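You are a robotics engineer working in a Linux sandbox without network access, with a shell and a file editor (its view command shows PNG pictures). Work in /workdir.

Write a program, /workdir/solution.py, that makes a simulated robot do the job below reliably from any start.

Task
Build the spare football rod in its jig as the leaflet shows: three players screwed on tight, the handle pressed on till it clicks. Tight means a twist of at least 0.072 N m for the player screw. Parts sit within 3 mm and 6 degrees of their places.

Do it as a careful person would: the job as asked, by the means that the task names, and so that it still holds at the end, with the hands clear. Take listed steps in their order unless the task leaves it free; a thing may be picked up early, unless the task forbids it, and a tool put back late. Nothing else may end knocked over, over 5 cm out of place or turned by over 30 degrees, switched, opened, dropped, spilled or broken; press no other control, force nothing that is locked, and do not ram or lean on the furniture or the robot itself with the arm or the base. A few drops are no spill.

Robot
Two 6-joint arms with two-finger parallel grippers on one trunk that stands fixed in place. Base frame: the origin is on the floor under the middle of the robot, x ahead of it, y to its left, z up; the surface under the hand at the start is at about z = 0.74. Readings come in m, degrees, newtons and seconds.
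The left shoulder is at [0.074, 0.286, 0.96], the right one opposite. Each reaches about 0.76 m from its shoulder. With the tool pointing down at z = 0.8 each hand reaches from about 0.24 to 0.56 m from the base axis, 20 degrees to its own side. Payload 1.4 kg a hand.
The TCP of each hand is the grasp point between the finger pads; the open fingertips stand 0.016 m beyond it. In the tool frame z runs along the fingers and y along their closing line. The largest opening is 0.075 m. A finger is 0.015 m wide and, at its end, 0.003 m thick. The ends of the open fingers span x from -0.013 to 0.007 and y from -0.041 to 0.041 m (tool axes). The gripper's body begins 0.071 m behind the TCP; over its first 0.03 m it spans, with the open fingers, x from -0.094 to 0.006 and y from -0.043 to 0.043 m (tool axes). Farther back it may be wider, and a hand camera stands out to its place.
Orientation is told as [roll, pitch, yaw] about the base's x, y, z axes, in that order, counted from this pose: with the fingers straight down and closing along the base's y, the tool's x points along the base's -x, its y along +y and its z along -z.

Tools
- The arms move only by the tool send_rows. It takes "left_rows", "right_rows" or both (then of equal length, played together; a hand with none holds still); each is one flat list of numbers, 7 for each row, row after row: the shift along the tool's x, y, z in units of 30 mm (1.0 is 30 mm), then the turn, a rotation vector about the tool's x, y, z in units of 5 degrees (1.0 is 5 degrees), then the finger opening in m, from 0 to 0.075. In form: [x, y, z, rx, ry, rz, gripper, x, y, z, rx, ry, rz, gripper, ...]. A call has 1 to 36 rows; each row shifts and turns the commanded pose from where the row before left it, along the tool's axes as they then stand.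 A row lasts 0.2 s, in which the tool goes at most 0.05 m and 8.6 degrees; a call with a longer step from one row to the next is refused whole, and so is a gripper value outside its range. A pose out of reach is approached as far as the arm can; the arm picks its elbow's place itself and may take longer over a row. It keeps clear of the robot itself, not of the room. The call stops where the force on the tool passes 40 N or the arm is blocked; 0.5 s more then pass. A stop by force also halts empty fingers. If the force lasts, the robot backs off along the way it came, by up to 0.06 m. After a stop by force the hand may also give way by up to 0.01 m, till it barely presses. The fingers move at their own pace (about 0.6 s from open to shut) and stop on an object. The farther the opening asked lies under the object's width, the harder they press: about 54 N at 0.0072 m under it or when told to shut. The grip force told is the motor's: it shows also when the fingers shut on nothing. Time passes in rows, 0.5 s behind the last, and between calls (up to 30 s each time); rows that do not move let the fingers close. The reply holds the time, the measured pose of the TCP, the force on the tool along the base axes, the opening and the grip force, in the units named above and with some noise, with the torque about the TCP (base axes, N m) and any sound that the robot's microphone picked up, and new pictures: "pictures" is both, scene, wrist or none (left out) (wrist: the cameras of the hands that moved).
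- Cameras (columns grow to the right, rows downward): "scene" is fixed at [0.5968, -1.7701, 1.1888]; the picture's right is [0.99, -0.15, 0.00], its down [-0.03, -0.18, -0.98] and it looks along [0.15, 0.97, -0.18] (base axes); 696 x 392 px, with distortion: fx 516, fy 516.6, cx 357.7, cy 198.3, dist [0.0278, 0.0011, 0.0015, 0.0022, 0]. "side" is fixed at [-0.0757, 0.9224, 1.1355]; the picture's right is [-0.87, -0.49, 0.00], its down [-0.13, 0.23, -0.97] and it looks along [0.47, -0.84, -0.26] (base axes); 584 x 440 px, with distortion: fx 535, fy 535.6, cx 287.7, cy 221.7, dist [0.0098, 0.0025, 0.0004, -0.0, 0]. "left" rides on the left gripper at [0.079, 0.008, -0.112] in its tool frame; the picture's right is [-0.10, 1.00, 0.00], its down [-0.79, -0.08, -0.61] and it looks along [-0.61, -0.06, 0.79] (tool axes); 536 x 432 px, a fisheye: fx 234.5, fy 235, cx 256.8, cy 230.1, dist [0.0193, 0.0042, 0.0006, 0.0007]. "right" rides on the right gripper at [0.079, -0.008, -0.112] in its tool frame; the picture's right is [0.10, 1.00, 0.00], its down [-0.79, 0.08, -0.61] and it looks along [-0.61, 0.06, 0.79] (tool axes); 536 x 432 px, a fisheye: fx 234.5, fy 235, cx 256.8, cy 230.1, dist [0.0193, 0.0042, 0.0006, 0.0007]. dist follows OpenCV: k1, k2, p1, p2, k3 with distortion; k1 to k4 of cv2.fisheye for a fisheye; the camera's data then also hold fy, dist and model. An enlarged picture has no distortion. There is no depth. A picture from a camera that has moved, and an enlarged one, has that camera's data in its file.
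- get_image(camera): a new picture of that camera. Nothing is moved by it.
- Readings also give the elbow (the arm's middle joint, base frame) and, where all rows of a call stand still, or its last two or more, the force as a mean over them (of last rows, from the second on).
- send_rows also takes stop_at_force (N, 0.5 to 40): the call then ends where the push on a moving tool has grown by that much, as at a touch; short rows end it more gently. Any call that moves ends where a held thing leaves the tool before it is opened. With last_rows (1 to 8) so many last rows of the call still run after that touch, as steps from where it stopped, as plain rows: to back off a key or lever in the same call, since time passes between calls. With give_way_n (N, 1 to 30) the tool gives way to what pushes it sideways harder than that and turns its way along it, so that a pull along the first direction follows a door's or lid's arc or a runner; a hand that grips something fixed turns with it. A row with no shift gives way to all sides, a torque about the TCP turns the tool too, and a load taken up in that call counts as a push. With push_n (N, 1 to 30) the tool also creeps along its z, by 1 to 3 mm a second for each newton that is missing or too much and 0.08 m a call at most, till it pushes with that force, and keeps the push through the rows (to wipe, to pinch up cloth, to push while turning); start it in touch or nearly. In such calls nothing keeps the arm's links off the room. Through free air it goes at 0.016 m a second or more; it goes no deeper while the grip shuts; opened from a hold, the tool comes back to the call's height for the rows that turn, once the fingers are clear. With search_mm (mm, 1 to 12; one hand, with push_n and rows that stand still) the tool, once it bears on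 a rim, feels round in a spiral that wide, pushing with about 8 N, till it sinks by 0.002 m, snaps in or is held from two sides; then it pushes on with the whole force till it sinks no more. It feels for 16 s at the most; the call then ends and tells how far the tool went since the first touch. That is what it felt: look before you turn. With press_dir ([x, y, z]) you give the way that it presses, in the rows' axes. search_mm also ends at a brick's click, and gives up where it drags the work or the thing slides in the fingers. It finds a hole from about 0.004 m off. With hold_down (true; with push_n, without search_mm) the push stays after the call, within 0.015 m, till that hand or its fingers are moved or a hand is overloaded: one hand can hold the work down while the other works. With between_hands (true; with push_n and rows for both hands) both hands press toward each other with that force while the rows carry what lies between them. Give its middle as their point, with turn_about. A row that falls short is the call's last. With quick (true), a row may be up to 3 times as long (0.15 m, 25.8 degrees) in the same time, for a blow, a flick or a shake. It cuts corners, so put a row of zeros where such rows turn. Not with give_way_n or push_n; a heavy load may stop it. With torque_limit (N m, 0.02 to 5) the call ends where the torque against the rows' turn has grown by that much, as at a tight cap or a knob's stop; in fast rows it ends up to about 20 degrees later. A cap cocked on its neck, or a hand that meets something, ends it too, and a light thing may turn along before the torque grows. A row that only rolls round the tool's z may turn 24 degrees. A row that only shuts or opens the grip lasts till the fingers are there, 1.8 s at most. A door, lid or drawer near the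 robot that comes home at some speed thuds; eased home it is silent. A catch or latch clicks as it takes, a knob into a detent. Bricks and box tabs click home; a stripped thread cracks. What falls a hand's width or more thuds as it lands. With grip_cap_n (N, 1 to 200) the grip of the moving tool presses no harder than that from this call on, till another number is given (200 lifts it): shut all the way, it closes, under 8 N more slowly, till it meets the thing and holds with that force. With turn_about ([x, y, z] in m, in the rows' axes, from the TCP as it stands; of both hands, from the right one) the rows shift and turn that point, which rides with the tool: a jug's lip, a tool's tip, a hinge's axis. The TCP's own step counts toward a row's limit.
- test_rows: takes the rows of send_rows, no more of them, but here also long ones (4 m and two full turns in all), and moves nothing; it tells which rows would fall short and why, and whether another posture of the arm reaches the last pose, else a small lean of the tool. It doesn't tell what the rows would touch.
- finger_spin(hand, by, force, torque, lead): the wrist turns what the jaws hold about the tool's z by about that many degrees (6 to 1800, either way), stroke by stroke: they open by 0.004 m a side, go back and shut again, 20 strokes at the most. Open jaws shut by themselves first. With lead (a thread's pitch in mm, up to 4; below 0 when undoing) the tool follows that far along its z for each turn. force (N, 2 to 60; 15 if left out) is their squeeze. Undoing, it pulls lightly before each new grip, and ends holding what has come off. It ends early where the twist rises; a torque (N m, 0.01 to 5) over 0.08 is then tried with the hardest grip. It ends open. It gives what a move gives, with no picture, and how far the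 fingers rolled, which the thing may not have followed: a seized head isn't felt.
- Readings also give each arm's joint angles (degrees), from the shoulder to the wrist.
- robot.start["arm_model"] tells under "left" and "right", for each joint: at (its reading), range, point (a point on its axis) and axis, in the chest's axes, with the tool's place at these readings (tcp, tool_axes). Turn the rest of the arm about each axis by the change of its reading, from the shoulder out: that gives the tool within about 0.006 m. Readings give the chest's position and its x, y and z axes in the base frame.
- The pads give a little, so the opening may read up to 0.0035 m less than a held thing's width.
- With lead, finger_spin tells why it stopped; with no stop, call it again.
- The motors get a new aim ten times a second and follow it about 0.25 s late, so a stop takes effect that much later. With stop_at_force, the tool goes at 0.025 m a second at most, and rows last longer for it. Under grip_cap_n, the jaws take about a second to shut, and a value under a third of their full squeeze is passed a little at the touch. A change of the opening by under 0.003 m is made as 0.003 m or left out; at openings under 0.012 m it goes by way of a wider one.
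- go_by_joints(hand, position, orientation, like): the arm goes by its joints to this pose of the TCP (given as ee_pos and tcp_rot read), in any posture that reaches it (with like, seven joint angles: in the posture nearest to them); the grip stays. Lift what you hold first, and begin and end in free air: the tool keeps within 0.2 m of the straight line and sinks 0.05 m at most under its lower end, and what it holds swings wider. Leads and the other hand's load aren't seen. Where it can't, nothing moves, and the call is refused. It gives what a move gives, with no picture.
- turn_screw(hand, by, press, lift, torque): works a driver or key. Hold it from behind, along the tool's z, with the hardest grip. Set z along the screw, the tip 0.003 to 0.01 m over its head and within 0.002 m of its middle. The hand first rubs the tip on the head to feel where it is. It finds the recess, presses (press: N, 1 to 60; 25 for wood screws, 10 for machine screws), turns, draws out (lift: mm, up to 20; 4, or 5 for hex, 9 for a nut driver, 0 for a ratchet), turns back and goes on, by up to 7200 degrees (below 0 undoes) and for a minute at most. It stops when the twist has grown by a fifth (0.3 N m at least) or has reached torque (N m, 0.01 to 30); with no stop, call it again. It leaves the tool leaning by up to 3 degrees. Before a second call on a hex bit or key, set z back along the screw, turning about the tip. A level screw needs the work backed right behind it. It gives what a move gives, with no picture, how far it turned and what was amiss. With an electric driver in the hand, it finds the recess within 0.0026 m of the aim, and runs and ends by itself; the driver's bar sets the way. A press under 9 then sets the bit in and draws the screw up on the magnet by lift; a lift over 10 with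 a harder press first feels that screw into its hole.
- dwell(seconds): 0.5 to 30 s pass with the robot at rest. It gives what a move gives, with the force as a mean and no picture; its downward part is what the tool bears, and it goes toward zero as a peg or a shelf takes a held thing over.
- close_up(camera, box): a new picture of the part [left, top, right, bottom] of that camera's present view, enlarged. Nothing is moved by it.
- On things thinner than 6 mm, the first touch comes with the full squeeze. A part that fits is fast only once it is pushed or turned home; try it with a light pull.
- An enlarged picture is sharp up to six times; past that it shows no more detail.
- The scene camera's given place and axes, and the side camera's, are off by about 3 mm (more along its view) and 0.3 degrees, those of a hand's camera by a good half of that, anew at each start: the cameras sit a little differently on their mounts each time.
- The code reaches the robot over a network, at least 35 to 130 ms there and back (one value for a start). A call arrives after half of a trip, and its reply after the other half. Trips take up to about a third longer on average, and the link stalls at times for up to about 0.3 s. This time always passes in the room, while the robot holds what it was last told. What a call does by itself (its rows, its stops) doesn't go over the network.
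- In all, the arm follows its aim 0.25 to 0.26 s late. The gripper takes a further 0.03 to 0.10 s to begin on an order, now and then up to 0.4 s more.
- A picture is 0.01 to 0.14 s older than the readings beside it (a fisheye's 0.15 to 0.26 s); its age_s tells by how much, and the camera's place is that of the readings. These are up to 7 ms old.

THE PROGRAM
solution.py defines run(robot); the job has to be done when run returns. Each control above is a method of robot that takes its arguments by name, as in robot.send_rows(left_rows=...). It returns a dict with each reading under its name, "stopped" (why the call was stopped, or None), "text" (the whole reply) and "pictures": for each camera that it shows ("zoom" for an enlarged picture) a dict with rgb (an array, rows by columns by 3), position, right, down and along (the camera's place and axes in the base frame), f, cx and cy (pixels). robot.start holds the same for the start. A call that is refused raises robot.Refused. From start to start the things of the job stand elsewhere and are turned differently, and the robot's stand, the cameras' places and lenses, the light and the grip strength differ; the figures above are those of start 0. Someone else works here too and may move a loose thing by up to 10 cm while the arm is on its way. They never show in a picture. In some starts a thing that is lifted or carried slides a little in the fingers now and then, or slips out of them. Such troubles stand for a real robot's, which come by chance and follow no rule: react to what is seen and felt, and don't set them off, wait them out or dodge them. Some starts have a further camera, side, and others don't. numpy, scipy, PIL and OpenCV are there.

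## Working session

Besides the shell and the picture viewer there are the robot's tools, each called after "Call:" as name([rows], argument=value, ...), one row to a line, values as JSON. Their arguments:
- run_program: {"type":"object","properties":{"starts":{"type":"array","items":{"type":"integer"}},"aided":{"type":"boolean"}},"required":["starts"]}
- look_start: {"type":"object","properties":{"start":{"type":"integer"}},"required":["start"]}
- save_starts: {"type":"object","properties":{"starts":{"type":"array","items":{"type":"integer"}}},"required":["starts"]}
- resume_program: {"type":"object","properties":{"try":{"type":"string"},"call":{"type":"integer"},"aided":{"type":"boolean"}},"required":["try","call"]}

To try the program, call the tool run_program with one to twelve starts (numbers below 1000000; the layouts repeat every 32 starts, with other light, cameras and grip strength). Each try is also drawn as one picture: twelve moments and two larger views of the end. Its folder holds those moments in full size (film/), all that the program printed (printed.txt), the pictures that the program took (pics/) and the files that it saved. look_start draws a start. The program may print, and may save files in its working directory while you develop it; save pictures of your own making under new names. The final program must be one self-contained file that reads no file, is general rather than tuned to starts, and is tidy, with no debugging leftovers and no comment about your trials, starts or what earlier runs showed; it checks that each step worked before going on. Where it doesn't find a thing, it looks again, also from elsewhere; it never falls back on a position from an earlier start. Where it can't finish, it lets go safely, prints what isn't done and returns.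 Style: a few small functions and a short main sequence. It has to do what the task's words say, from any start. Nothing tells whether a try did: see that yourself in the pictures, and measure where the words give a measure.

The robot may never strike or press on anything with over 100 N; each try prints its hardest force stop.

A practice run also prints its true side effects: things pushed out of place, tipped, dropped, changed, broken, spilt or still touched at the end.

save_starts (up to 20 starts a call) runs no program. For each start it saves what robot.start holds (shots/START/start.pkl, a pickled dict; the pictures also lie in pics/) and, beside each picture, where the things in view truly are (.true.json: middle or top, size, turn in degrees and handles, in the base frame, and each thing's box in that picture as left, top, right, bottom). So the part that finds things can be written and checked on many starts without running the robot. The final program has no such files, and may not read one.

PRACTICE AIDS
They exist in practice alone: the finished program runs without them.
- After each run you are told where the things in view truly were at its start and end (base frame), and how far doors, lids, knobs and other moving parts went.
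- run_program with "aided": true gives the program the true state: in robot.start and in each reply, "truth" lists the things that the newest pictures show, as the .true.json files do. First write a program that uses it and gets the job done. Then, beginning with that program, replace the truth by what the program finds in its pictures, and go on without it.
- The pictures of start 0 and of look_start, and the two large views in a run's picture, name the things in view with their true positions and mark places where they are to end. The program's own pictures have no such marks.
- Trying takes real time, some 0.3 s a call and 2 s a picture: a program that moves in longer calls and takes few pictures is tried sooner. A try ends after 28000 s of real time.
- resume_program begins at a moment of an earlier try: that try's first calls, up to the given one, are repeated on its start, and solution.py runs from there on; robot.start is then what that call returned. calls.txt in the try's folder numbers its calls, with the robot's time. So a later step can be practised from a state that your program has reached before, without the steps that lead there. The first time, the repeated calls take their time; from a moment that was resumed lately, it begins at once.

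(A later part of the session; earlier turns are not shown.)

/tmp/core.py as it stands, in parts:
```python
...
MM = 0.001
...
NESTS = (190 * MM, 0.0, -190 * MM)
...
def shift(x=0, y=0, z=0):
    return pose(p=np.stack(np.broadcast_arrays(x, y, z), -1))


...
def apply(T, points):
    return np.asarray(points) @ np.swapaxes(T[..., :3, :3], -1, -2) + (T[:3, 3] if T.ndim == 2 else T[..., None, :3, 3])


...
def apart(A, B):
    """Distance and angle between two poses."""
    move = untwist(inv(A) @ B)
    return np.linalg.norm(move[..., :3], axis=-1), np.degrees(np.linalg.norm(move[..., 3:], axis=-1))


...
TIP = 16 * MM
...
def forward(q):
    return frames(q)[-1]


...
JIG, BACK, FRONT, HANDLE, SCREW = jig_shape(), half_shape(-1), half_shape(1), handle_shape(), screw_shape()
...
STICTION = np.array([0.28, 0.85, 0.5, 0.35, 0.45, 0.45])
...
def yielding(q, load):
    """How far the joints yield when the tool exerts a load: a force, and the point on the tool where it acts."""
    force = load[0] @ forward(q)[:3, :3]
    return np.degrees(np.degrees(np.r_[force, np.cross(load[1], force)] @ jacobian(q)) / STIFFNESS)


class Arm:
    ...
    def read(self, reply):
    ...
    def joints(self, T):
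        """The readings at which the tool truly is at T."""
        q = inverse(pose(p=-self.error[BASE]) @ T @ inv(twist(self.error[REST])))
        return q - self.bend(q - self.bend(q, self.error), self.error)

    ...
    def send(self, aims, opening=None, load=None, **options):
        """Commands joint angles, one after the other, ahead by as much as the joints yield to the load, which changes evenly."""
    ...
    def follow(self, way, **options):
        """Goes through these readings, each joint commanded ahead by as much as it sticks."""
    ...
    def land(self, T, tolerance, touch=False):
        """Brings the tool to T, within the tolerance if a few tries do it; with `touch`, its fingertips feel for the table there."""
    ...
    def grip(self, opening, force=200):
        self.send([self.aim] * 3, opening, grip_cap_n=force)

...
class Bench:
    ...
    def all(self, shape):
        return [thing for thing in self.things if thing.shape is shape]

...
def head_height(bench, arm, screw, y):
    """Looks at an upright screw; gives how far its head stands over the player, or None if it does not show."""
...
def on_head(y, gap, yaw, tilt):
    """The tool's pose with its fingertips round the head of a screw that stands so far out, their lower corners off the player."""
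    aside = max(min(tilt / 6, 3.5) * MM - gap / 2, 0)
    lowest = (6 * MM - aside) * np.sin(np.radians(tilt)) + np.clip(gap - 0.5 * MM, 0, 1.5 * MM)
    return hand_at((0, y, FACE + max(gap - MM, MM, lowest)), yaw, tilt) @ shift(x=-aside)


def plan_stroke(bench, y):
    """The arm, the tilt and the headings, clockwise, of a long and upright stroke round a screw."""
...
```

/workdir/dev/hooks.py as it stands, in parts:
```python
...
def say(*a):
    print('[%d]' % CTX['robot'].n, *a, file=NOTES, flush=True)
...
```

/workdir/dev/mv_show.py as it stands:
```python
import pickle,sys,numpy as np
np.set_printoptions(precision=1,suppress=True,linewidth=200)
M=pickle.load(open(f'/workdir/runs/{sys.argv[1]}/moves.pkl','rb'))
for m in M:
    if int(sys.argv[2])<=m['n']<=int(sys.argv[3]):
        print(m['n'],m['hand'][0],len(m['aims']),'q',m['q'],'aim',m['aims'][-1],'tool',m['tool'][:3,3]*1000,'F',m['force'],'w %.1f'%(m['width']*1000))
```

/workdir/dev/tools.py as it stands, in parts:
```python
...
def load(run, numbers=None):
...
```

```bash
cd /workdir; ls runs/047_start26; for p in 26:764 24:727 25:1324 30:643 78:919; do s=${p%:*}; n=${p#*:}; echo "== $s"; grep -B4 -A4 "STOPPED" runs/047_start$s/notes.txt | cut -c1-330; python3 dev/mv_show.py 047_start$s $((n-6)) $((n+1)); done
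```

```text
calls.txt
film
film.png
log.pkl
moves.pkl
notes.txt
pics
printed.txt
solution.py
states.pkl
== 26
[751] STEP 14 tightening the right screw clock 1287.8 851.1
[757] v141 fix jig 0.99 (-0.0 1.7 0.7 | 0.5 0.2 -0.1) moved [-0.   1.7  0.7  0.5  0.2 -0.1]
[757] v141 refine front 0.77 (0.4 -190.8 -0.4 | -0.2 -0.1 -0.4) moved [ 0.4 -0.8 -0.4 -0.2 -0.1 -0.4]
[757] v141 refine screw 0.82 (0.5 -190.7 22.8 | -12.9 89.9 -13.2) moved [-0.7 -0.7  0.5  0.4 -0.1 -0. ]
[764] STOPPED stopped in row 18 (right hand): the force on the tool passed its limit at 88 N (the readings are from after the stop); the commanded pose is now the measured one
[765] TROUBLE tightening the right screw the arm was stopped: stopped in row 18 (right hand): the force on the tool passed its limit at 88 N (the readings are from after the stop); the commanded pose is now the measured one
[768] STEP 114 tightening the right screw clock 1293.0 1319.6
[772] v142 fix jig 1.00 (-1.0 2.6 0.3 | 0.4 0.1 0.1) moved [-1.   2.6  0.3  0.4  0.1  0.1]
[772] v142 refine front 0.85 (1.1 -187.0 2.1 | -0.5 -2.6 1.1) moved [ 1.1  3.   2.1 -0.5 -2.6  1.1]
758 r 8 q [ 17.2  56.8  55.4  60.2  14.5 -67.9] aim [ 17.3  57.7  56.2  59.8  14.1 -68.5] tool [   1.8 -192.6   36.7] F [0.5, 0.4, 0.8] w 19.4
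760 r 8 q [ 17.1  56.8  55.7  60.2  14.5 -68.2] aim [ 17.3  57.8  56.5  59.7  13.9 -68.6] tool [   0.1 -193.3   35. ] F [-0.2, 0.6, 1.4] w 19.4
762 r 8 q [ 17.2  56.9  56.1  60.1  14.2 -68.3] aim [ 17.3  57.9  56.6  59.7  13.8 -68.7] tool [  -0.9 -194.6   33. ] F [0.4, 1.0, 1.1] w 19.4
763 r 3 q [ 17.1  57.   56.2  59.8  14.1 -68.5] aim [ 17.3  57.9  56.6  59.7  13.8 -68.7] tool [  -0.4 -194.5   31.7] F [-4.3, -1.3, 1.5] w 7.9
765 r 30 q [17.6 52.3 64.  46.2 -3.4 17.7] aim [ 18.3  58.3  54.3  62.  -15.3  82.2] tool [  -3.1 -190.2   37.8] F [-1.4, -0.6, 0.2] w 7.9
== 24
[463] v106 refine screw 0.38 (-72.7 -510.6 -39.2 | 0.0 4.3 136.8) moved [ 0.   1.6 -0.  -0.  -0.   0.1]
[464] grip off [ 0.2  1.2 -0.3 -0.   0.  -0.1] q [-25.  47.  94.  49.   4.  19.]
[465] width 0.0078
[467] least [22, 6] right
[469] STOPPED stopped in row 5 (right hand): the held thing left the tool; the commanded pose is now the measured one
[470] TROUBLE setting the right screw the arm was stopped: stopped in row 5 (right hand): the held thing left the tool; the commanded pose is now the measured one
[471] STEP 111 setting the right screw clock 708.5 730.0
[474] v107 near screw 0.00 (-161.2 -516.7 -39.2 | 0.0 4.3 -59.9) moved [ 28.8  20.8   2.2 -12.1  -0.  159.5]
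[477] v108 near screw 0.71 (-44.6 -553.1 -39.2 | 0.0 4.3 -171.9) moved [-83.5 -26.1  -6.4  -3.6   0.   47.9]
--
[571] v124 refine screw 0.65 (-148.8 -126.2 -39.0 | 0.0 4.3 60.1) moved [-0.1  0.3  0.  -0.  -0.   0.2]
[576] grip off [ 0.7  0.8 -3.4 -0.4 -0.8 -0.1] q [-68.  61.  70.  60.  20.  45.]
[577] width 0.0077
[579] least [6, 22] left
[581] STOPPED stopped in row 36 (left hand): the held thing left the tool; the commanded pose is now the measured one
[582] TROUBLE setting the middle screw the arm was stopped: stopped in row 36 (left hand): the held thing left the tool; the commanded pose is now the measured one
[583] STEP 112 setting the middle screw clock 896.1 861.6
[586] v125 fix jig 1.00 (-0.1 -0.7 0.2 | -0.1 -0.0 0.1) moved [-0.1 -0.7  0.2 -0.1 -0.   0.1]
[586] v125 near screw 0.00 (34.2 5.0 -39.2 | 0.0 4.3 0.6) moved [  50.1   19.8    3.8   13.7    0.  -179.5]
--
[720] STROKE left 10 65.0 -85.0 gap 0.41 0.0005523384193854303 0.0078 40.6 0.165 False 1500 
[723] v147 fix jig 0.96 (-0.4 0.7 -0.3 | 0.1 -0.1 -0.1) moved [-0.4  0.7 -0.3  0.1 -0.1 -0.1]
[723] v147 refine front 0.79 (0.5 191.4 -0.3 | -0.3 -0.0 0.4) moved [ 0.5  1.4 -0.3 -0.3 -0.   0.4]
[723] v147 refine screw 0.71 (0.8 191.4 18.5 | -69.2 89.5 -68.8) moved [-0.1  1.4  0.8 -0.4 -0.2 -0.5]
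[727] STOPPED stopped in row 3 (left hand): the force on the tool passed its limit at 40 N (the readings are from after the stop); the commanded pose is now the measured one
[728] TROUBLE tightening the left screw the arm was stopped: stopped in row 3 (left hand): the force on the tool passed its limit at 40 N (the readings are from after the stop); the commanded pose is now the measured one
[731] STEP 113 tightening the left screw clock 1205.7 861.6
[735] v148 fix jig 0.94 (-0.7 0.0 -1.2 | 0.1 0.0 -0.1) moved [-0.7  0.  -1.2  0.1  0.  -0.1]
[735] v148 refine front 0.80 (0.3 189.6 -0.5 | -0.1 -0.0 0.1) moved [ 0.3 -0.4 -0.5 -0.1 -0.   0.1]
721 l 3 q [ -5.9  31.5 101.2  43.4  -7.6  74.9] aim [ -6.1  30.7 101.3  43.3  -7.6  75.4] tool [  1.7 188.8  33.2] F [0.2, 0.1, 0.4] w 19.8
722 l 17 q [ -1.7  30.6 100.3  43.1  11.7 -71.2] aim [ -1.4  29.5 100.3  43.2  12.3 -71.6] tool [  0.5 188.5  42.7] F [1.0, -1.1, -1.4] w 19.8
724 l 8 q [ -1.6  31.5 101.7  40.9  12.1 -70.6] aim [ -1.4  32.1 102.3  40.3  11.7 -71.1] tool [ -1.4 189.5  31.2] F [0.6, -0.7, 1.8] w 19.8
726 l 8 q [ -1.5  31.5 101.8  40.5  11.7 -70.7] aim [ -1.4  32.1 102.4  40.   11.4 -71.1] tool [ -0.2 189.   31.2] F [-0.4, -0.3, 2.0] w 19.8
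728 l 3 q [ -1.6  31.4 101.7  40.7  11.6 -70.7] aim [ -1.4  32.1 102.4  40.   11.4 -71.1] tool [ -0.2 188.7  31.8] F [1.0, -0.7, 0.3] w 7.8
== 25
[135] v43 refine back 0.95 (-167.1 35.9 -29.5 | 0.6 0.2 146.6) moved [-2.5  1.3 -0.2  0.4  0.3  0.1]
[138] v44 refine back 0.96 (-167.7 35.1 -29.8 | 0.7 0.2 146.5) moved [-0.   1.  -0.3  0.1 -0.1 -0.1]
[143] grip off [-0.5 -0.9 -0.1 -0.3 -0.1  0.3] q [-28.  44.  95.  38.  -2.   6.]
[144] width 0.0289
[146] STOPPED stopped in row 4 (left hand): the held thing left the tool; the commanded pose is now the measured one
[147] TROUBLE the right back half the arm was stopped: stopped in row 4 (left hand): the held thing left the tool; the commanded pose is now the measured one
[150] STEP 103 the right back half clock 249.7 190.4
[153] v45 fix jig 0.94 (-1.2 -0.4 -0.1 | 0.0 0.2 -0.2) moved [-1.2 -0.4 -0.1  0.   0.2 -0.2]
[153] v45 refine back 0.85 (-169.6 131.9 -29.3 | -0.1 1.1 -179.2) moved [ 0.5 -1.4  0.7 -0.   1.1 -3.2]
--
[1316] STROKE left 25 30.0 -75.0 gap 0.82 0.0008631160256308782 0.0077 42.3 0.165 False 1781 
[1319] v199 fix jig 0.97 (-0.4 0.2 1.0 | -0.2 0.2 0.0) moved [-0.4  0.2  1.  -0.2  0.2  0. ]
[1319] v199 refine front 0.77 (-0.4 0.2 0.3 | 0.0 0.2 0.6) moved [-0.4  0.2  0.3  0.   0.2  0.6]
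[1319] v199 refine screw 0.80 (-0.0 -0.2 19.0 | -145.2 89.8 -144.6) moved [-0.2 -0.2 -0.  -0.6  0.2 -0.1]
[1324] STOPPED stopped in row 14 (left hand): the force on the tool passed its limit at 40 N (the readings are from after the stop); the commanded pose is now the measured one
[1325] TROUBLE tightening the middle screw the arm was stopped: stopped in row 14 (left hand): the force on the tool passed its limit at 40 N (the readings are from after the stop); the commanded pose is now the measured one
[1328] STEP 115 tightening the middle screw clock 2354.7 1963.7
[1332] v200 fix jig 0.97 (0.1 -0.1 0.5 | -0.2 0.3 -0.0) moved [ 0.1 -0.1  0.5 -0.2  0.3 -0. ]
[1332] v200 refine front 0.82 (-0.3 -0.2 0.1 | 0.1 0.2 0.3) moved [-0.3 -0.2  0.1  0.1  0.2  0.3]
1318 l 12 q [-26.   59.8  50.   58.   19.6 -52.7] aim [-26.3  60.6  49.5  58.1  20.2 -53.1] tool [-4.3 -1.3 43.6] F [0.4, -0.2, 0.5] w 19.8
1320 l 8 q [-26.1  60.1  51.6  55.9  19.7 -52.5] aim [-26.3  60.9  52.1  55.4  19.3 -52.7] tool [-3.9 -2.  32.8] F [-1.0, 1.0, 0.9] w 19.8
1322 l 8 q [-26.1  60.   52.   55.5  19.8 -52.6] aim [-26.3  61.1  52.1  55.2  19.6 -52.7] tool [-3.6 -2.1 32. ] F [0.3, -0.9, 1.3] w 19.8
1323 l 3 q [-26.1  60.2  51.8  55.5  19.8 -52.7] aim [-26.3  61.1  52.1  55.2  19.6 -52.7] tool [-3.5 -2.4 31.5] F [-1.9, 1.7, 2.4] w 7.7
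1325 l 21 q [-22.4  52.4  67.3  37.1  -3.9   6.5] aim [-19.4  61.   51.4  55.4 -21.2  53.8] tool [-4.4 -0.  33.3] F [0.7, -0.6, 0.0] w 8.1
== 30
[635] STROKE left 10 80.0 -70.0 gap 2.01 0.0021069716554308216 0.008 20.6 0.165 False 1051 
[638] v137 fix jig 1.00 (-0.3 0.8 -0.7 | 0.4 -0.0 -0.2) moved [-0.3  0.8 -0.7  0.4 -0.  -0.2]
[638] v137 refine front 0.66 (-0.5 190.5 -0.1 | -0.5 -0.3 -0.5) moved [-0.5  0.5 -0.1 -0.5 -0.3 -0.5]
[638] v137 refine screw 0.72 (-0.2 190.6 19.4 | -44.0 89.4 -44.4) moved [ 0.7  0.6 -0.2  0.5 -0.5 -0.4]
[643] STOPPED stopped in row 29 (left hand): the force on the tool passed its limit at 46 N (the readings are from after the stop); the commanded pose is now the measured one
[644] TROUBLE tightening the left screw the arm was stopped: stopped in row 29 (left hand): the force on the tool passed its limit at 46 N (the readings are from after the stop); the commanded pose is now the measured one
[647] STEP 113 tightening the left screw clock 1037.9 775.7
[651] v138 fix jig 0.99 (-0.2 1.0 -0.9 | 0.3 0.0 -0.1) moved [-0.2  1.  -0.9  0.3  0.  -0.1]
[651] v138 refine front 0.63 (0.4 189.1 -0.3 | -0.3 -0.3 -0.6) moved [ 0.4 -0.9 -0.3 -0.3 -0.3 -0.6]
--
[884] STROKE left 30 25.0 -95.0 gap 0.75 0.0007686448718970968 0.0078 40.3 0.165 False 1803 
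[887] v160 fix jig 0.98 (0.1 -0.1 -0.1 | -0.0 0.3 -0.1) moved [ 0.1 -0.1 -0.1 -0.   0.3 -0.1]
[887] v160 refine front 0.88 (1.1 -190.4 0.0 | 0.2 0.0 -0.2) moved [ 1.1 -0.4  0.   0.2  0.  -0.2]
[887] v160 refine screw 0.88 (0.9 -190.0 18.2 | 108.0 89.8 107.8) moved [0.5 0.  0.9 0.2 0.1 0.2]
[892] STOPPED stopped in row 6 (left hand): the held thing left the tool; the commanded pose is now the measured one
[893] STROKE left 30 25.0 -95.0 gap 0.31 0.00018615824270619592 0.0 41.9 0.165 False 1817 
[896] v161 fix jig 0.95 (-0.1 0.0 0.2 | 0.0 0.3 -0.0) moved [-0.1  0.   0.2  0.   0.3 -0. ]
[896] v161 refine front 0.90 (-1.8 -190.0 0.7 | 0.1 3.1 -1.1) moved [-1.8  0.   0.7  0.1  3.1 -1.1]
[896] v161 refine screw 0.89 (-1.0 -189.7 19.2 | 177.6 86.8 176.6) moved [-0.9  0.3 -1.   1.1  3.2  0.2]
637 l 17 q [ 12.2  47.6  72.3  60.4   9.1 -72.1] aim [ 12.4  46.8  72.1  60.8   9.6 -72.5] tool [ -3.4 187.6  41.1] F [3.7, 0.4, 0.3] w 20.0
639 l 8 q [ 12.3  48.4  72.9  58.2   9.6 -71.8] aim [ 12.4  49.2  73.2  58.1   9.  -72. ] tool [ -0.5 190.2  32.1] F [-5.4, -1.3, 0.3] w 20.0
641 l 8 q [ 12.4  48.3  73.1  58.    8.8 -71.3] aim [ 12.4  49.2  73.2  58.1   8.3 -71.8] tool [  0.1 188.8  32.4] F [0.7, -0.1, 1.2] w 20.0
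642 l 3 q [ 12.3  48.4  73.1  58.    8.9 -71.6] aim [ 12.4  49.2  73.2  58.1   8.3 -71.8] tool [ -0.3 188.9  31.6] F [-2.6, 0.1, 1.5] w 7.8
644 l 30 q [ 8.9 48.  73.7 56.7 -9.3 58.4] aim [  8.5  49.2  72.6  60.5 -10.6  75.3] tool [ -0.4 190.4  32.3] F [-0.3, 0.2, -1.4] w 7.8
== 78
[913] STROKE left 20 35.0 -95.0 gap 2.51 0.0024656845812764446 0.0079 41.5 0.165 False 910 
[916] v166 fix jig 0.96 (0.0 -0.2 0.4 | -0.2 0.5 -0.1) moved [ 0.  -0.2  0.4 -0.2  0.5 -0.1]
[916] v166 refine front 0.74 (-0.3 1.4 0.1 | -0.2 -0.0 0.6) moved [-0.3  1.4  0.1 -0.2 -0.   0.6]
[916] v166 refine screw 0.85 (-0.0 1.0 20.0 | -82.3 89.6 -81.7) moved [ 0.5  1.  -0.  -0.6 -0.1 -0.4]
[919] STOPPED stopped in row 21 (left hand): the force on the tool passed its limit at 40 N (the readings are from after the stop); the commanded pose is now the measured one
[920] TROUBLE tightening the middle screw the arm was stopped: stopped in row 21 (left hand): the force on the tool passed its limit at 40 N (the readings are from after the stop); the commanded pose is now the measured one
[923] STEP 115 tightening the middle screw clock 1754.1 1574.4
[927] v167 fix jig 1.00 (-0.1 -0.1 0.1 | -0.2 0.4 -0.1) moved [-0.1 -0.1  0.1 -0.2  0.4 -0.1]
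[927] v167 refine front 0.74 (0.2 -1.3 -0.1 | -0.1 -0.1 -0.3) moved [ 0.2 -1.3 -0.1 -0.1 -0.1 -0.3]
--
[1000] STROKE left 20 35.0 -95.0 gap -0.07 -0.00026450679549218543 0.0077 55.6 0.165 False 1950 
[1003] v175 fix jig 0.98 (0.1 0.1 0.1 | -0.1 0.4 0.0) moved [ 0.1  0.1  0.1 -0.1  0.4  0. ]
[1003] v175 refine front 0.72 (-0.0 0.4 -0.3 | -0.1 -0.2 -0.3) moved [-0.   0.4 -0.3 -0.1 -0.2 -0.3]
[1003] v175 refine screw 0.88 (0.0 0.2 17.5 | -48.7 89.7 -48.9) moved [ 0.4  0.2  0.   0.3 -0.2 -0.2]
[1012] STOPPED stopped in row 16 (left hand): the held thing left the tool; the commanded pose is now the measured one
[1013] STROKE left 20 35.0 -45.0 gap -0.13 -0.00022021548050545937 0.0 42.8 0.165 False 1990 
[1016] v176 fix jig 0.95 (0.3 -0.1 0.3 | -0.2 0.4 -0.1) moved [ 0.3 -0.1  0.3 -0.2  0.4 -0.1]
[1016] v176 refine front 0.71 (-0.2 1.0 -0.2 | -0.2 -0.2 0.2) moved [-0.2  1.  -0.2 -0.2 -0.2  0.2]
[1016] v176 refine screw 0.94 (-0.1 0.9 17.6 | -60.2 89.7 -60.0) moved [ 0.3  0.9 -0.1 -0.2 -0.1 -0.2]
[1021] STOPPED stopped in row 8 (left hand): the held thing left the tool; the commanded pose is now the measured one
[1022] STROKE left 20 35.0 -5.0 gap -0.12 -0.00019631006865460966 0.0 43.3 0.165 False 2010 
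[1025] v177 fix jig 0.96 (-0.0 -0.5 -0.2 | -0.1 0.3 -0.1) moved [-0.  -0.5 -0.2 -0.1  0.3 -0.1]
[1025] v177 refine front 0.77 (0.3 0.0 -0.1 | -0.2 -0.1 0.2) moved [ 0.3  0.  -0.1 -0.2 -0.1  0.2]
[1025] v177 refine screw 0.88 (0.4 -0.1 17.6 | -72.6 89.8 -72.5) moved [ 0.3 -0.1  0.4 -0.2 -0.1 -0.2]
913 l 26 q [-28.1  58.2  54.5  60.9 -19.2  63.3] aim [-27.8  59.5  52.8  62.2 -19.   63.6] tool [-1.3  1.1 32.1] F [-5.5, 1.3, 2.1] w 7.9
914 l 3 q [-28.   58.8  53.5  61.3 -19.1  63.2] aim [-27.8  59.5  52.8  62.2 -19.   63.6] tool [ 0.8  1.7 31.6] F [-4.2, 2.4, 1.8] w 19.9
915 l 15 q [-32.2  58.3  52.1  64.1  17.5 -68.3] aim [-32.4  59.1  50.9  64.7  18.1 -68.9] tool [-4.9 -1.7 41.9] F [-4.5, 3.4, 0.3] w 19.9
917 l 8 q [-32.3  59.1  52.8  62.4  17.9 -67.9] aim [-32.4  59.9  52.8  62.4  17.6 -68.5] tool [-3.6 -1.9 31.9] F [1.1, -0.1, 2.3] w 19.9
918 l 3 q [-32.2  59.1  52.8  62.4  17.9 -68.2] aim [-32.4  59.9  52.8  62.4  17.6 -68.5] tool [-3.6 -2.  31.6] F [-1.9, 1.5, 2.0] w 7.8
920 l 26 q [-29.   53.1  64.6  46.7 -11.   26.7] aim [-27.8  59.5  52.8  62.3 -19.   63.5] tool [-2.5 -0.2 32.8] F [0.5, -0.3, 1.0] w 7.8
```

```bash
cd /workdir; grep -H "force on the tool passed" runs/0[34]*/notes.txt | grep STOPPED | cut -c1-170; echo; grep -h -i "hardest" runs/047*/printed.txt | head -20; sed -n 760,768p runs/047_start26/calls.txt | cut -c1-400
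```

```text
runs/038_start10/notes.txt:[799] STOPPED stopped in row 14 (right hand): the force on the tool passed its limit at 61 N (the readings are from after the stop); the comman
runs/038_start10/notes.txt:[868] STOPPED stopped in row 17 (right hand): the force on the tool passed its limit at 46 N (the readings are from after the stop); the comman
runs/042_start14/notes.txt:[648] STOPPED stopped in row 8 (left hand): the force on the tool passed its limit at 40 N (the readings are from after the stop); the commande
runs/042_start46/notes.txt:[554] STOPPED stopped in row 2 (left hand): the force on the tool passed its limit at 40 N (the readings are from after the stop); the commande
runs/042_start51/notes.txt:[489] STOPPED stopped in row 8 (right hand): the force on the tool passed its limit at 40 N (the readings are from after the stop); the command
runs/042_start51/notes.txt:[955] STOPPED stopped in row 12 (right hand): the force on the tool passed its limit at 72 N (the readings are from after the stop); the comman
runs/047_start24/notes.txt:[727] STOPPED stopped in row 3 (left hand): the force on the tool passed its limit at 40 N (the readings are from after the stop); the commande
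runs/047_start25/notes.txt:[1324] STOPPED stopped in row 14 (left hand): the force on the tool passed its limit at 40 N (the readings are from after the stop); the comman
runs/047_start26/notes.txt:[764] STOPPED stopped in row 18 (right hand): the force on the tool passed its limit at 88 N (the readings are from after the stop); the comman
runs/047_start30/notes.txt:[643] STOPPED stopped in row 29 (left hand): the force on the tool passed its limit at 46 N (the readings are from after the stop); the command
runs/047_start78/notes.txt:[919] STOPPED stopped in row 21 (left hand): the force on the tool passed its limit at 40 N (the readings are from after the stop); the command

760 1305.3 s send_rows
761 1305.4 s test_rows
762 1307.6 s send_rows
763 1309.1 s send_rows
764 1315.3 s send_rows
765 1316.1 s go_by_joints
766 1317.5 s send_rows
767 1317.6 s test_rows
768 1319.6 s send_rows
```

```bash
cd /workdir; cat dev/t_stroke.py; cat dev/h.py; cat show.py
```

```text
exec(open('/workdir/dev/h.py').read())
import os
rows = []
for run in sorted(os.listdir('/workdir/runs')):
    if run[:3] not in sys.argv[1].split(','): continue
    M = pickle.load(open(f'/workdir/runs/{run}/moves.pkl', 'rb')); S = pickle.load(open(f'/workdir/runs/{run}/states.pkl', 'rb'))
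    if 13 not in S: continue
    n0 = pickle.loads(S[13])['n']; n1 = pickle.loads(S[16])['n'] if 16 in S else 1e9
    for a, b in zip(M, M[1:]):
        if n0 < a['n'] < n1 and len(a['aims']) == 3 and 0.006 < a['width'] < 0.01 and len(b['aims']) > 3:
            tip0, tip1 = apply(a['tool'], TIP * Z), apply(b['tool'], TIP * Z); tilt = np.degrees(np.arccos(-a['tool'][2, 2]))
            rows.append((round(tilt / 5) * 5, apart(a['tool'], b['tool'])[1], len(b['aims']) * 5, *((tip1 - tip0) * 1000), b['force'][2], tip0[1] * 1000, b['q'][1] - a['q'][1]))
R = np.array(rows); print(len(R))
for tilt in np.unique(R[:, 0]):
    for lo, hi in ((5, 30), (30, 60), (60, 90), (90, 160)):
        m = (R[:, 0] == tilt) & (R[:, 1] >= lo) & (R[:, 1] < hi)
        if m.sum() > 2: print('tilt', tilt, 'angle', lo, hi, 'n', m.sum(), 'dz', np.percentile(R[m, 5], (0, 10, 50, 90, 100)).round(1), 'Fz', np.percentile(R[m, 6], (10, 50, 90)).round(1), 'dq2', R[m, 8].mean().round(1))
exec(open('/tmp/core.py').read()); exec(open('/workdir/dev/tools.py').read())
import sys
exec(open('/workdir/dev/h.py').read())
a=sys.argv; show(a[1],[int(x) for x in a[4:] if x!='bare'],cols=int(a[2]),scale=float(a[3]),bare='bare' in a)
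```

```bash
cd /workdir; for p in 038_start10:799 038_start10:868 042_start14:648 042_start46:554 042_start51:489 042_start51:955; do s=${p%:*}; n=${p#*:}; echo "== $s $n"; grep -B2 -A1 "^\[$n\] STOPPED" runs/$s/notes.txt | cut -c1-150; python3 dev/mv_show.py $s $((n-1)) $((n+1)); done; tail -5 runs/047_start26/printed.txt
```

```text
== 038_start10 799
[792] v145 refine front 0.80 (0.1 -189.6 -0.6 | -0.1 -0.0 -0.9) moved [ 0.1  0.4 -0.6 -0.1 -0.  -0.9]
[792] v145 refine screw 0.88 (0.3 -189.6 20.8 | 93.7 89.9 92.8) moved [1.2 0.4 0.3 0.9 0.  0.1]
[799] STOPPED stopped in row 14 (right hand): the force on the tool passed its limit at 61 N (the readings are from after the stop); the commanded pos
[800] TROUBLE tightening the right screw the arm was stopped: stopped in row 14 (right hand): the force on the tool passed its limit at 61 N (the read
798 r 3 q [ 19.3  57.6  54.9  56.3  25.5 -74.2] aim [ 19.7  58.   56.3  55.6  24.9 -74.5] tool [   0.8 -194.    31.9] F [1.8, -0.2, 3.6] w 7.8
800 r 29 q [22.1 45.  78.3 27.   6.2 -8.5] aim [ 26.7  58.7  53.7  57.2 -23.3  76.1] tool [  -3.1 -191.    39. ] F [-2.3, -0.7, -1.7] w 7.5
== 038_start10 868
[863] v152 refine front 0.80 (0.2 -189.6 -0.5 | -0.1 -0.0 -1.0) moved [ 0.2  0.4 -0.5 -0.1 -0.  -1. ]
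[863] v152 refine screw 0.89 (0.3 -189.6 18.3 | -71.9 89.9 -72.9) moved [ 1.   0.4  0.3  1.  -0.  -0.1]
[868] STOPPED stopped in row 17 (right hand): the force on the tool passed its limit at 46 N (the readings are from after the stop); the commanded pos
[869] TROUBLE tightening the right screw the arm was stopped: stopped in row 17 (right hand): the force on the tool passed its limit at 46 N (the read
867 r 3 q [ 18.7  57.7  55.   56.3  26.2 -74.1] aim [ 18.6  58.6  55.4  55.9  25.9 -74.5] tool [   0.3 -193.8   31.7] F [1.8, 0.8, 3.1] w 7.5
869 r 29 q [23.2 44.4 78.9 24.8  1.3  2.9] aim [ 26.8  58.8  53.9  57.2 -23.3  76.1] tool [   2.  -184.8   43.7] F [-1.6, -0.9, -0.2] w 0.0
== 042_start14 648
[647] v135 refine front 0.72 (0.6 190.8 -0.5 | -0.1 -0.1 0.4) moved [ 0.6  0.8 -0.5 -0.1 -0.1  0.4]
[647] v135 refine screw 0.70 (0.6 190.8 18.2 | -78.9 89.7 -78.4) moved [ 2.5  0.8  0.6 -0.4 -0.1 -0.3]
[648] STOPPED stopped in row 8 (left hand): the force on the tool passed its limit at 40 N (the readings are from after the stop); the commanded pose 
[649] TROUBLE tightening the left screw the arm was stopped: stopped in row 8 (left hand): the force on the tool passed its limit at 40 N (the reading
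649 l 8 q [ -6.9  46.2  76.9  56.    9.1 -74. ] aim [ -6.7  47.3  76.9  55.9   8.8 -74.6] tool [ -1.5 188.3  32. ] F [0.0, 0.2, 0.7] w 19.8
== 042_start46 554
[533] PLAN 21.9 left screw (-98.7 -125.5 -39.3 | 0.2 4.3 -107.2) grip (16.2 -5.8 12.0 | -5.8 -43.7 109.1) 0.0529 to (-140.0 -95.0 -39.2 | 0.0 4.3 -90.
[553] grip off [-3.8 -1.2 -3.6 -0.5 -0.8  0.5] q [-58.  53.  88.  12.  36. -48.]
[554] STOPPED stopped in row 2 (left hand): the force on the tool passed its limit at 40 N (the readings are from after the stop); the commanded pose 
[555] TROUBLE setting the middle screw the arm was stopped: stopped in row 2 (left hand): the force on the tool passed its limit at 40 N (the readings
553 l 8 q [-58.4  52.6  88.   11.7  36.2 -48.2] aim [-58.4  54.4  88.6   9.6  35.7 -48.7] tool [-109.4 -141.2  -23.3] F [-4.5, 4.0, 8.8] w 52.6
555 l 3 q [-58.6  52.9  87.8   9.8  36.4 -48.5] aim [-58.4  54.4  88.6   9.6  35.7 -48.7] tool [-107.7 -147.7  -22.5] F [-0.1, -0.7, -0.3] w 7.9
== 042_start51 489
[485] v112 near screw 0.80 (234.6 -300.7 -39.2 | 0.0 4.3 89.2) moved [-1.5 -1.7 -0.2 -0.3 -0.  -0. ]
[485] v112 refine screw 0.48 (235.5 -301.1 -39.1 | 0.0 4.4 89.5) moved [-0.3 -1.   0.1 -0.   0.   0.2]
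[489] STOPPED stopped in row 8 (right hand): the force on the tool passed its limit at 40 N (the readings are from after the stop); the commanded pose
[490] TROUBLE setting the middle screw the arm was stopped: stopped in row 8 (right hand): the force on the tool passed its limit at 40 N (the reading
488 r 8 q [ 18.   78.1  53.3  -8.3   6.2 -76.4] aim [ 17.7  79.   52.4  -7.7   6.6 -77. ] tool [ 234.9 -294.2  -25.1] F [-5.8, -1.4, 2.7] w 0.0
490 r 8 q [ 18.1  82.6  45.8  -7.    5.9 -76.4] aim [ 17.5  85.3  42.   -3.9   6.8 -76.9] tool [ 247.8 -290.8  -27.3] F [-2.6, -0.8, -0.1] w 0.0
== 042_start51 955
[942] v162 refine front 0.75 (-0.2 -188.5 0.0 | -0.2 -0.3 0.6) moved [-0.2  1.5  0.  -0.2 -0.3  0.6]
[942] v162 refine screw 0.89 (-0.3 -188.5 20.2 | -47.1 89.7 -46.5) moved [ 0.1  1.5 -0.3 -0.6 -0.2 -0.2]
[955] STOPPED stopped in row 12 (right hand): the force on the tool passed its limit at 72 N (the readings are from after the stop); the commanded pos
[956] TROUBLE tightening the right screw the arm was stopped: stopped in row 12 (right hand): the force on the tool passed its limit at 72 N (the read
954 r 3 q [ 31.   58.4  54.9  53.7  22.3 -54. ] aim [ 31.3  59.4  55.8  52.9  21.7 -54. ] tool [   0.7 -194.6   31.6] F [2.4, 0.7, 3.9] w 7.7
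956 r 23 q [33.4 50.6 69.7 34.9  4.2 -3. ] aim [ 37.8  60.6  52.   56.6 -21.2  63.8] tool [  -0.2 -192.3   36.6] F [2.8, 1.1, -0.9] w 7.7
tightening the right screw: the arm was stopped: stopped in row 18 (right hand): the force on the tool passed its limit at 88 N (the readings are from after the stop); the commanded pose is now the measured one
The rod is built.
```

```bash
cd /workdir; python3 show.py 047_start26 2 1.0 141 142 bare
```

```text
(no output)
```

View /tmp/a.png

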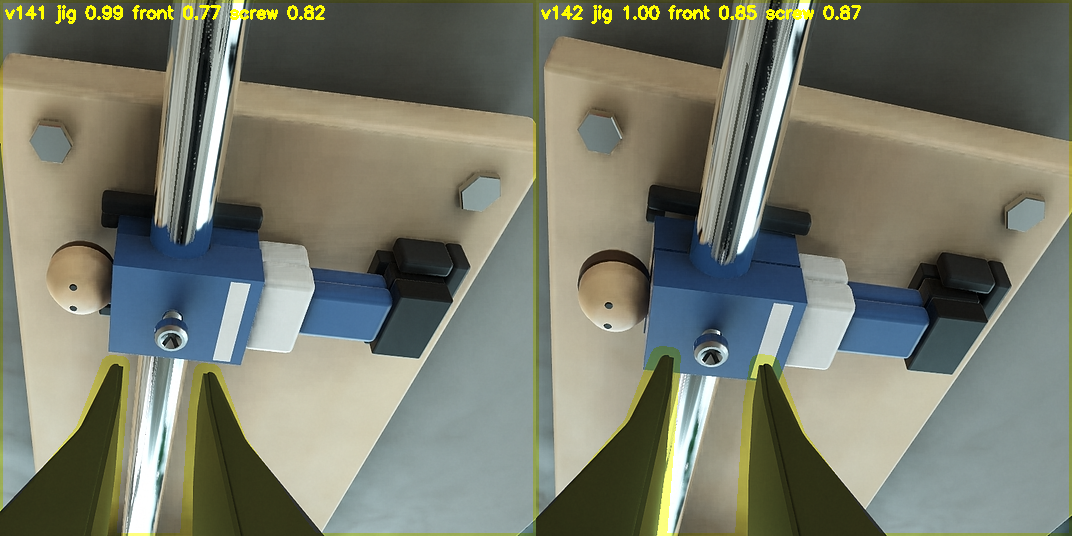

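```bash
cd /workdir; python3 dev/t_stroke.py 047; echo; python3 dev/t_stroke.py 038,039,042
```

```text
724
tilt 10.0 angle 5 30 n 100 dz [-1.1 -0.5  0.2  0.7  0.9] Fz [-0.6  1.8  5.5] dq2 0.0
tilt 10.0 angle 60 90 n 23 dz [-1.1 -1.  -0.3  0.1  0.4] Fz [2.7 4.2 6.9] dq2 0.2
tilt 10.0 angle 90 160 n 300 dz [-1.6 -1.  -0.4  0.3  6.1] Fz [-0.5  2.7  4.9] dq2 -0.2
tilt 15.0 angle 5 30 n 8 dz [-0.2 -0.2  0.2  1.2  1.2] Fz [-0.   2.4  3.9] dq2 -2.3
tilt 15.0 angle 90 160 n 27 dz [-1.6 -1.5 -1.  -0.4  1.9] Fz [1.9 3.3 3.9] dq2 -0.5
tilt 20.0 angle 5 30 n 28 dz [-0.3  0.1  0.4  0.9  1. ] Fz [-0.6  3.5  4.4] dq2 -4.0
tilt 20.0 angle 60 90 n 4 dz [0.2 0.3 0.7 1.1 1.2] Fz [0.4 2.6 4.2] dq2 -8.0
tilt 20.0 angle 90 160 n 91 dz [-1.8 -1.1 -0.6 -0.1  1.8] Fz [1.3 2.8 4.1] dq2 0.3
tilt 25.0 angle 5 30 n 13 dz [0.1 0.3 0.6 0.9 0.9] Fz [-0.8  2.   3.9] dq2 -5.1
tilt 25.0 angle 30 60 n 3 dz [0.3 0.4 0.8 1.6 1.9] Fz [0.4 2.  3.1] dq2 -7.6
tilt 25.0 angle 90 160 n 54 dz [-1.3 -0.9 -0.4  0.1  5.9] Fz [1.7 2.6 3.4] dq2 0.6
tilt 30.0 angle 5 30 n 11 dz [-0.7 -0.4  0.1  0.9  1.2] Fz [-0.4  2.9  6.6] dq2 -6.7
tilt 30.0 angle 90 160 n 35 dz [-1.8 -1.2 -0.6  0.   0.1] Fz [2.1 4.2 5.4] dq2 0.9

1510
tilt 10.0 angle 5 30 n 142 dz [-0.5  0.1  0.5  1.   2.2] Fz [-0.9  0.2  2.4] dq2 -0.0
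tilt 10.0 angle 30 60 n 18 dz [0.  0.4 0.8 1.  1.3] Fz [-0.3  0.2  0.9] dq2 0.2
tilt 10.0 angle 60 90 n 58 dz [-0.2  0.   0.6  1.2  1.6] Fz [-0.6  0.3  3.2] dq2 0.2
tilt 10.0 angle 90 160 n 924 dz [-1.4 -0.3  0.5  1.5  4.6] Fz [-2.5 -0.2  1.6] dq2 -0.2
tilt 15.0 angle 5 30 n 14 dz [0.5 0.7 0.9 1.2 1.3] Fz [-1.   0.6  2.2] dq2 -2.3
tilt 15.0 angle 90 160 n 56 dz [-1.  -0.7 -0.2  0.2  1. ] Fz [-0.7  0.5  1.9] dq2 -0.0
tilt 20.0 angle 5 30 n 15 dz [0.3 0.6 0.8 1.1 1.7] Fz [-0.4  0.1  1.7] dq2 -3.9
tilt 20.0 angle 90 160 n 62 dz [-0.8 -0.4 -0.   0.4  0.9] Fz [-0.8  0.   1. ] dq2 -0.2
tilt 25.0 angle 5 30 n 11 dz [0.5 0.5 0.8 1.1 1.1] Fz [-0.7 -0.2  0.3] dq2 -4.7
tilt 25.0 angle 30 60 n 4 dz [0.6 0.8 1.4 4.  5. ] Fz [-0.6  0.4  1. ] dq2 -9.5
tilt 25.0 angle 60 90 n 7 dz [ 0.5  0.6  0.8  9.2 12.3] Fz [-0.8 -0.2  0.4] dq2 -10.8
tilt 25.0 angle 90 160 n 96 dz [-0.5 -0.2  0.1  0.5  4.6] Fz [-1.2 -0.4  0.8] dq2 -0.3
tilt 30.0 angle 30 60 n 6 dz [1.1 1.1 1.7 3.1 4.4] Fz [-0.8  0.2  0.6] dq2 -12.4
tilt 30.0 angle 90 160 n 47 dz [-0.5 -0.2  0.2  1.   3.4] Fz [-1.5 -0.4  0.3] dq2 0.4
tilt 35.0 angle 90 160 n 15 dz [-0.2  0.1  0.3  0.6  0.9] Fz [-1.  -0.3  0.9] dq2 0.3
```

```bash
cd /workdir; cat > /tmp/t1.py <<'E'
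exec(open('/workdir/dev/h.py').read())
np.set_printoptions(precision=2,suppress=True,linewidth=200)
run,n=sys.argv[1],int(sys.argv[2])
M=pickle.load(open(f'/workdir/runs/{run}/moves.pkl','rb'))
m=[m for m in M if m['n']==n][0]
print('q0',m['q0'],'aim0',m['aim0'])
T0=forward(m['q0'])@shift(z=TIP)
for k,a in enumerate(m['aims']):
    T=forward(a+yielding(a,np.array([-3*Z,TIP*Z])))@shift(z=TIP)
    print(k+1,a,(T[:3,3]-T0[:3,3])*1000)
print(m['q'],((forward(m['q'])@shift(z=TIP))[:3,3]-T0[:3,3])*1000)
E
python3 /tmp/t1.py 047_start26 765
```

```text
q0 [ 17.1   56.97  56.16  59.82  14.15 -68.52] aim0 [ 17.27  57.85  56.6   59.65  13.81 -68.67]
1 [ 16.44  55.59  57.48  57.89  13.88 -62.58] [-3.99 -6.58 -5.88]
2 [ 16.46  55.01  58.62  56.07  13.26 -57.45] [-3.83 -6.48 -5.87]
3 [ 16.48  54.47  59.69  54.35  12.6  -52.33] [-3.7  -6.18 -5.86]
4 [ 16.51  53.97  60.67  52.73  11.84 -47.24] [-3.54 -5.91 -5.85]
5 [ 16.53  53.52  61.57  51.23  10.98 -42.18] [-3.36 -5.64 -5.83]
6 [ 17.43  53.11  62.39  49.86  10.04 -37.15] [-5.45  1.81 -5.82]
7 [ 17.46  52.75  63.12  48.62   9.02 -32.15] [-5.23  2.03 -5.81]
8 [ 17.5   52.44  63.76  47.51   7.93 -27.17] [-4.98  2.23 -5.79]
9 [ 17.54  52.17  64.32  46.56   6.78 -22.22] [-4.72  2.41 -5.79]
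10 [ 17.58  51.94  64.78  45.75   5.58 -17.29] [-4.45  2.57 -5.78]
11 [ 17.62  51.76  65.15  45.1    4.33 -12.39] [-4.16  2.69 -5.77]
12 [17.66 51.62 65.43 44.6   3.05 -7.5 ] [-3.85  2.79 -5.77]
13 [17.71 51.53 65.63 44.27  1.74 -2.62] [-3.54  2.87 -5.76]
14 [17.75 51.48 65.73 44.09  0.42  2.25] [-3.22  2.91 -5.76]
15 [17.79 51.48 65.73 44.08 -0.91  7.12] [-2.89  2.93 -5.76]
16 [17.84 51.52 65.65 44.85 -2.23 11.99] [-5.11  2.09 -6.  ]
17 [17.88 53.13 64.58 45.16 -3.54 16.86] [ -4.04   2.29 -14.6 ]
18 [17.93 53.26 64.32 45.63 -4.83 21.75] [ -3.72   2.22 -14.61]
19 [17.97 53.43 63.96 46.26 -6.08 26.65] [ -3.41   2.12 -14.62]
20 [18.01 53.65 63.52 47.04 -7.29 31.58] [ -3.11   1.99 -14.64]
21 [18.05 53.91 62.98 47.97 -8.46 36.52] [ -2.82   1.84 -14.65]
22 [18.08 54.22 62.36 49.05 -9.56 41.49] [ -2.54   1.66 -14.67]
23 [ 18.12  54.57  61.64  50.26 -10.59  46.49] [ -2.29   1.46 -14.68]
24 [ 18.15  54.97  60.84  51.62 -11.54  51.52] [ -2.05   1.24 -14.7 ]
25 [ 18.18  55.41  59.96  53.1  -12.41  56.58] [ -1.83   1.   -14.72]
26 [ 18.21  55.9   58.99  54.69 -13.19  61.66] [ -1.64   0.74 -14.73]
27 [ 18.23  56.43  57.94  56.39 -13.86  66.77] [ -1.47   0.46 -14.75]
28 [ 18.25  57.    56.81  58.19 -14.44  71.91] [ -1.33   0.17 -14.77]
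29 [ 18.26  57.62  55.61  60.08 -14.9   77.06] [ -1.21  -0.14 -14.79]
30 [ 18.27  58.27  54.34  62.03 -15.25  82.23] [ -1.13  -0.45 -14.8 ]
[17.57 52.28 63.97 46.21 -3.37 17.7 ] [5.4  3.76 7.47]
```

```bash
cd /workdir; cat mkstate.py build.sh
python3 mkstate.py 047_start26 14
cat > dev/mk23.py <<'E'
import pickle,sys
M=pickle.load(open('/workdir/runs/047_start26/moves.pkl','rb'))
m=[m for m in M if m['n']==765][0]
open('/workdir/dev/d23.py','w').write('AIM0=np.array(%r)\nAIMS=np.array(%r)\n'%(m['aim0'].tolist(),m['aims'].tolist()))
E
python3 dev/mk23.py
cat > dev/e23.py <<'E'

def experiment(bench):
    arm = bench.arms[1]
    arm.read(arm.robot.start); arm.command = forward(AIM0); arm.aim = AIM0; arm.opening = 5.5 * MM
    arm.load = np.array([-3 * Z, TIP * Z])
    t0 = apply(arm.tool, TIP * Z)
    try:
        arm.send(AIMS, torque_limit=0.165)
    except Trouble as e:
        print(e)
    print(arm.q, (apply(arm.tool, TIP * Z) - t0) * 1000, arm.reply['right_force'])
E
./build.sh dev/hooks.py dev/state.py dev/d23.py dev/e23.py; grep -n "STROKE" runs/047_start26/notes.txt | head -20 | tail -5
```

```text
import sys,base64,pickle
run,k=sys.argv[1],int(sys.argv[2])
s=pickle.load(open(f'/workdir/runs/{run}/states.pkl','rb'))[k]
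until=f'CTX["until"] = {sys.argv[3]}\n' if len(sys.argv)>3 else ''
open('/workdir/dev/state.py','w').write('\nimport base64\nSTATE = base64.b64decode(%r)\n'%base64.b64encode(s)+until)
print('call',pickle.loads(s)['n'])
#!/bin/bash
# build.sh [dev files...]: concatenates the sources (and test hooks) into solution.py
cd /workdir; cat src/*.py "$@" > solution.py; cat src/*.py > /tmp/core.py; python3 -c "import ast;ast.parse(open('solution.py').read())"
call 751
473:[739] STROKE left 10 65.0 40.0 gap 0.20 0.00023362890870472393 0.0076 49.5 0.15239538898935195 True 2059 
477:[748] STROKE left 10 65.0 40.0 gap 0.18 0.0001797771398599022 0.0076 50.2 0.14909137769221767 True 2067 
488:[779] STROKE right 15 95.0 -55.0 gap 3.80 0.003197120315139171 0.0079 36.3 0.165 False 150 
492:[785] STROKE right 15 95.0 -55.0 gap 3.07 0.002805895030009291 0.0079 19.1 0.165 False 299 
496:[797] STROKE right 15 95.0 -55.0 gap 2.59 0.002492565957241939 0.0079 36.8 0.165 False 449 
```

Call:
resume_program(try="047_start26", call=763, aided=true)

```text
start 26: the program ran to its end; ended at 1318 s after 1 calls; force stops 0; side effects: rod front2 is still touched; rod screw3 is still touched; picture: runs/048_start26/film.png
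truly, at the start (base frame, m): drilled steel rod middle [0.698, 0.098, 0.762], turned 90.0 degrees; player back half middle [0.376, 0.277, 0.749], turned -11.0 degrees; player front half middle [0.412, -0.048, 0.747], turned -41.0 degrees; player back half middle [0.397, 0.13, 0.749], turned -82.0 degrees; player front half middle [0.379, -0.203, 0.747], turned -105.0 degrees; player back half middle [0.395, 0.062, 0.749], turned 97.0 degrees; player front half middle [0.416, -0.388, 0.747], turned -75.0 degrees; player screw middle [0.721, -0.234, 0.743], turned -33.0 degrees; player screw middle [0.378, -0.334, 0.743], turned -47.0 degrees; player screw middle [0.433, -0.156, 0.743], turned -147.0 degrees; rod handle middle [0.617, -0.319, 0.756], turned -91.0 degrees; screw block middle [0.485, -0.29, 0.75], turned -90.0 degrees; cross screwdriver middle [0.542, 0.417, 0.755], turned 25.0 degrees; electric cross screwdriver middle [0.6, -0.441, 0.899], turned 0.0 degrees; way bar (green end pushed in: it drives in; red: o middle [0.6, -0.446, 0.848], slid to 0.005 (shut -0.005, open 0.005); electric cross screwdriver shaft middle [0.6, -0.44, 0.795], turned to -0.0 degrees (shut 0.0, open 360.0)
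truly, at the end (base frame, m): drilled steel rod middle [0.545, 0.01, 0.784], turned -180.0 degrees; player back half middle [0.525, 0.04, 0.779], turned -90.0 degrees; player front half middle [0.526, 0.23, 0.791], turned -90.0 degrees; player back half middle [0.525, 0.23, 0.779], turned -90.0 degrees; player front half middle [0.525, -0.15, 0.791], turned -92.0 degrees; player back half middle [0.525, -0.15, 0.779], turned -91.0 degrees; player front half middle [0.525, 0.041, 0.791], turned -90.0 degrees; player screw middle [0.545, 0.04, 0.791], turned 160.0 degrees; player screw middle [0.545, 0.23, 0.786], turned -55.0 degrees; player screw middle [0.545, -0.15, 0.79], turned 73.0 degrees; rod handle middle [0.617, -0.319, 0.756], turned -91.0 degrees; screw block middle [0.485, -0.29, 0.75], turned -90.0 degrees; rod rest middle [0.696, 0.099, 0.751], turned -90.0 degrees; electric cross screwdriver shaft middle [0.6, -0.44, 0.795], turned to -0.0 degrees (shut 0.0, open 360.0); tool block middle [0.6, -0.44, 0.775], turned 0.0 degrees; way bar (green end pushed in: it drives in; red: o middle [0.6, -0.446, 0.848], slid to 0.005 (shut -0.005, open 0.005)
truly, parts that move: way bar (green end pushed in: it drives in; red: o slides from -5 (shut) to 5 (open) mm: 5 at the start, 5 to 5 on the way, 5 at the end; electric cross screwdriver shaft turns from 0 (shut) to 360 (open) degrees: -0 at the start, -0 to -0 on the way, -0 at the end
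[ 17.94  57.8   54.69  61.76 -14.33  81.05] [ 0.04 -0.23 -0.61] [-4.7, -2.6, 2.2]
```

```bash
cd /workdir; cat > dev/e24.py <<'E'

def variant(arm, way, kind, **options):
    q = arm.joints(way)
    if kind == 'A':
        arm.load = np.array([-3 * Z, TIP * Z]); arm.follow(q, **options)
    elif kind == 'B':
        arm.load = np.array([-4 * Z, TIP * Z]); arm.send(q, **options)
    elif kind == 'C':
        arm.load = np.array([-3 * Z, TIP * Z])
        v = np.gradient(q, axis=0)
        arm.send(q + 0.9 * STICTION * np.clip(v / 0.5, -1, 1), **options)

def experiment(bench):
    arm = bench.arms[1]; y = NESTS[2]
    arm.read(arm.robot.start); arm.command = forward(AIM0); arm.aim = AIM0; arm.opening = 5.5 * MM
    screw = min(bench.all(SCREW), key=lambda screw: abs(screw.T[1, 3] - y))
    _, tilt, yaws = plan_stroke(bench, y)
    arm.wide, gap = 20 * MM, 4.0 * MM
    arm.grip(arm.wide)
    arm.follow(arm.joints(shift(z=0.012) @ on_head(y, gap, yaws[:1], tilt)))
    for n in range(N):
        kind = KINDS[n % len(KINDS)]
        if n % 6 == 0: head_height(bench, arm, screw, y)
        try:
            arm.land(on_head(y, gap, yaws[0], tilt), 1.2 * MM)
            arm.grip(5.5 * MM)
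            t0 = apply(arm.tool, TIP * Z)
            for way in (yaws[1:], yaws[-2::-1]):
                try:
                    variant(arm, on_head(y, gap, way, tilt), kind, stop_at_force=LIMIT)
                    say('RES', kind, 'ok', way[0] > way[-1], ((apply(arm.tool, TIP * Z) - t0) * 1000).round(1), arm.reply['right_force'])
                except Trouble as e:
                    say('RES', kind, 'stop', way[0] > way[-1], ((apply(arm.tool, TIP * Z) - t0) * 1000).round(1), e)
                    k = np.argmin(apart(on_head(y, gap, yaws, tilt), arm.tool)[1])
                    arm.send(arm.joints(on_head(y, gap, yaws[k::-1], tilt)))
                    break
        except Trouble as e:
            say('OTHER', e)
        arm.load = np.zeros((2, 3))
        arm.grip(arm.wide)
        arm.follow(arm.joints(shift(z=0.012) @ on_head(y, gap, yaws[:1], tilt)))
E
echo "N, KINDS, LIMIT = 30, 'ABC', 12" > dev/p24.py
./build.sh dev/hooks.py dev/state.py dev/d23.py dev/p24.py dev/e24.py
```

```text
(no output)
```

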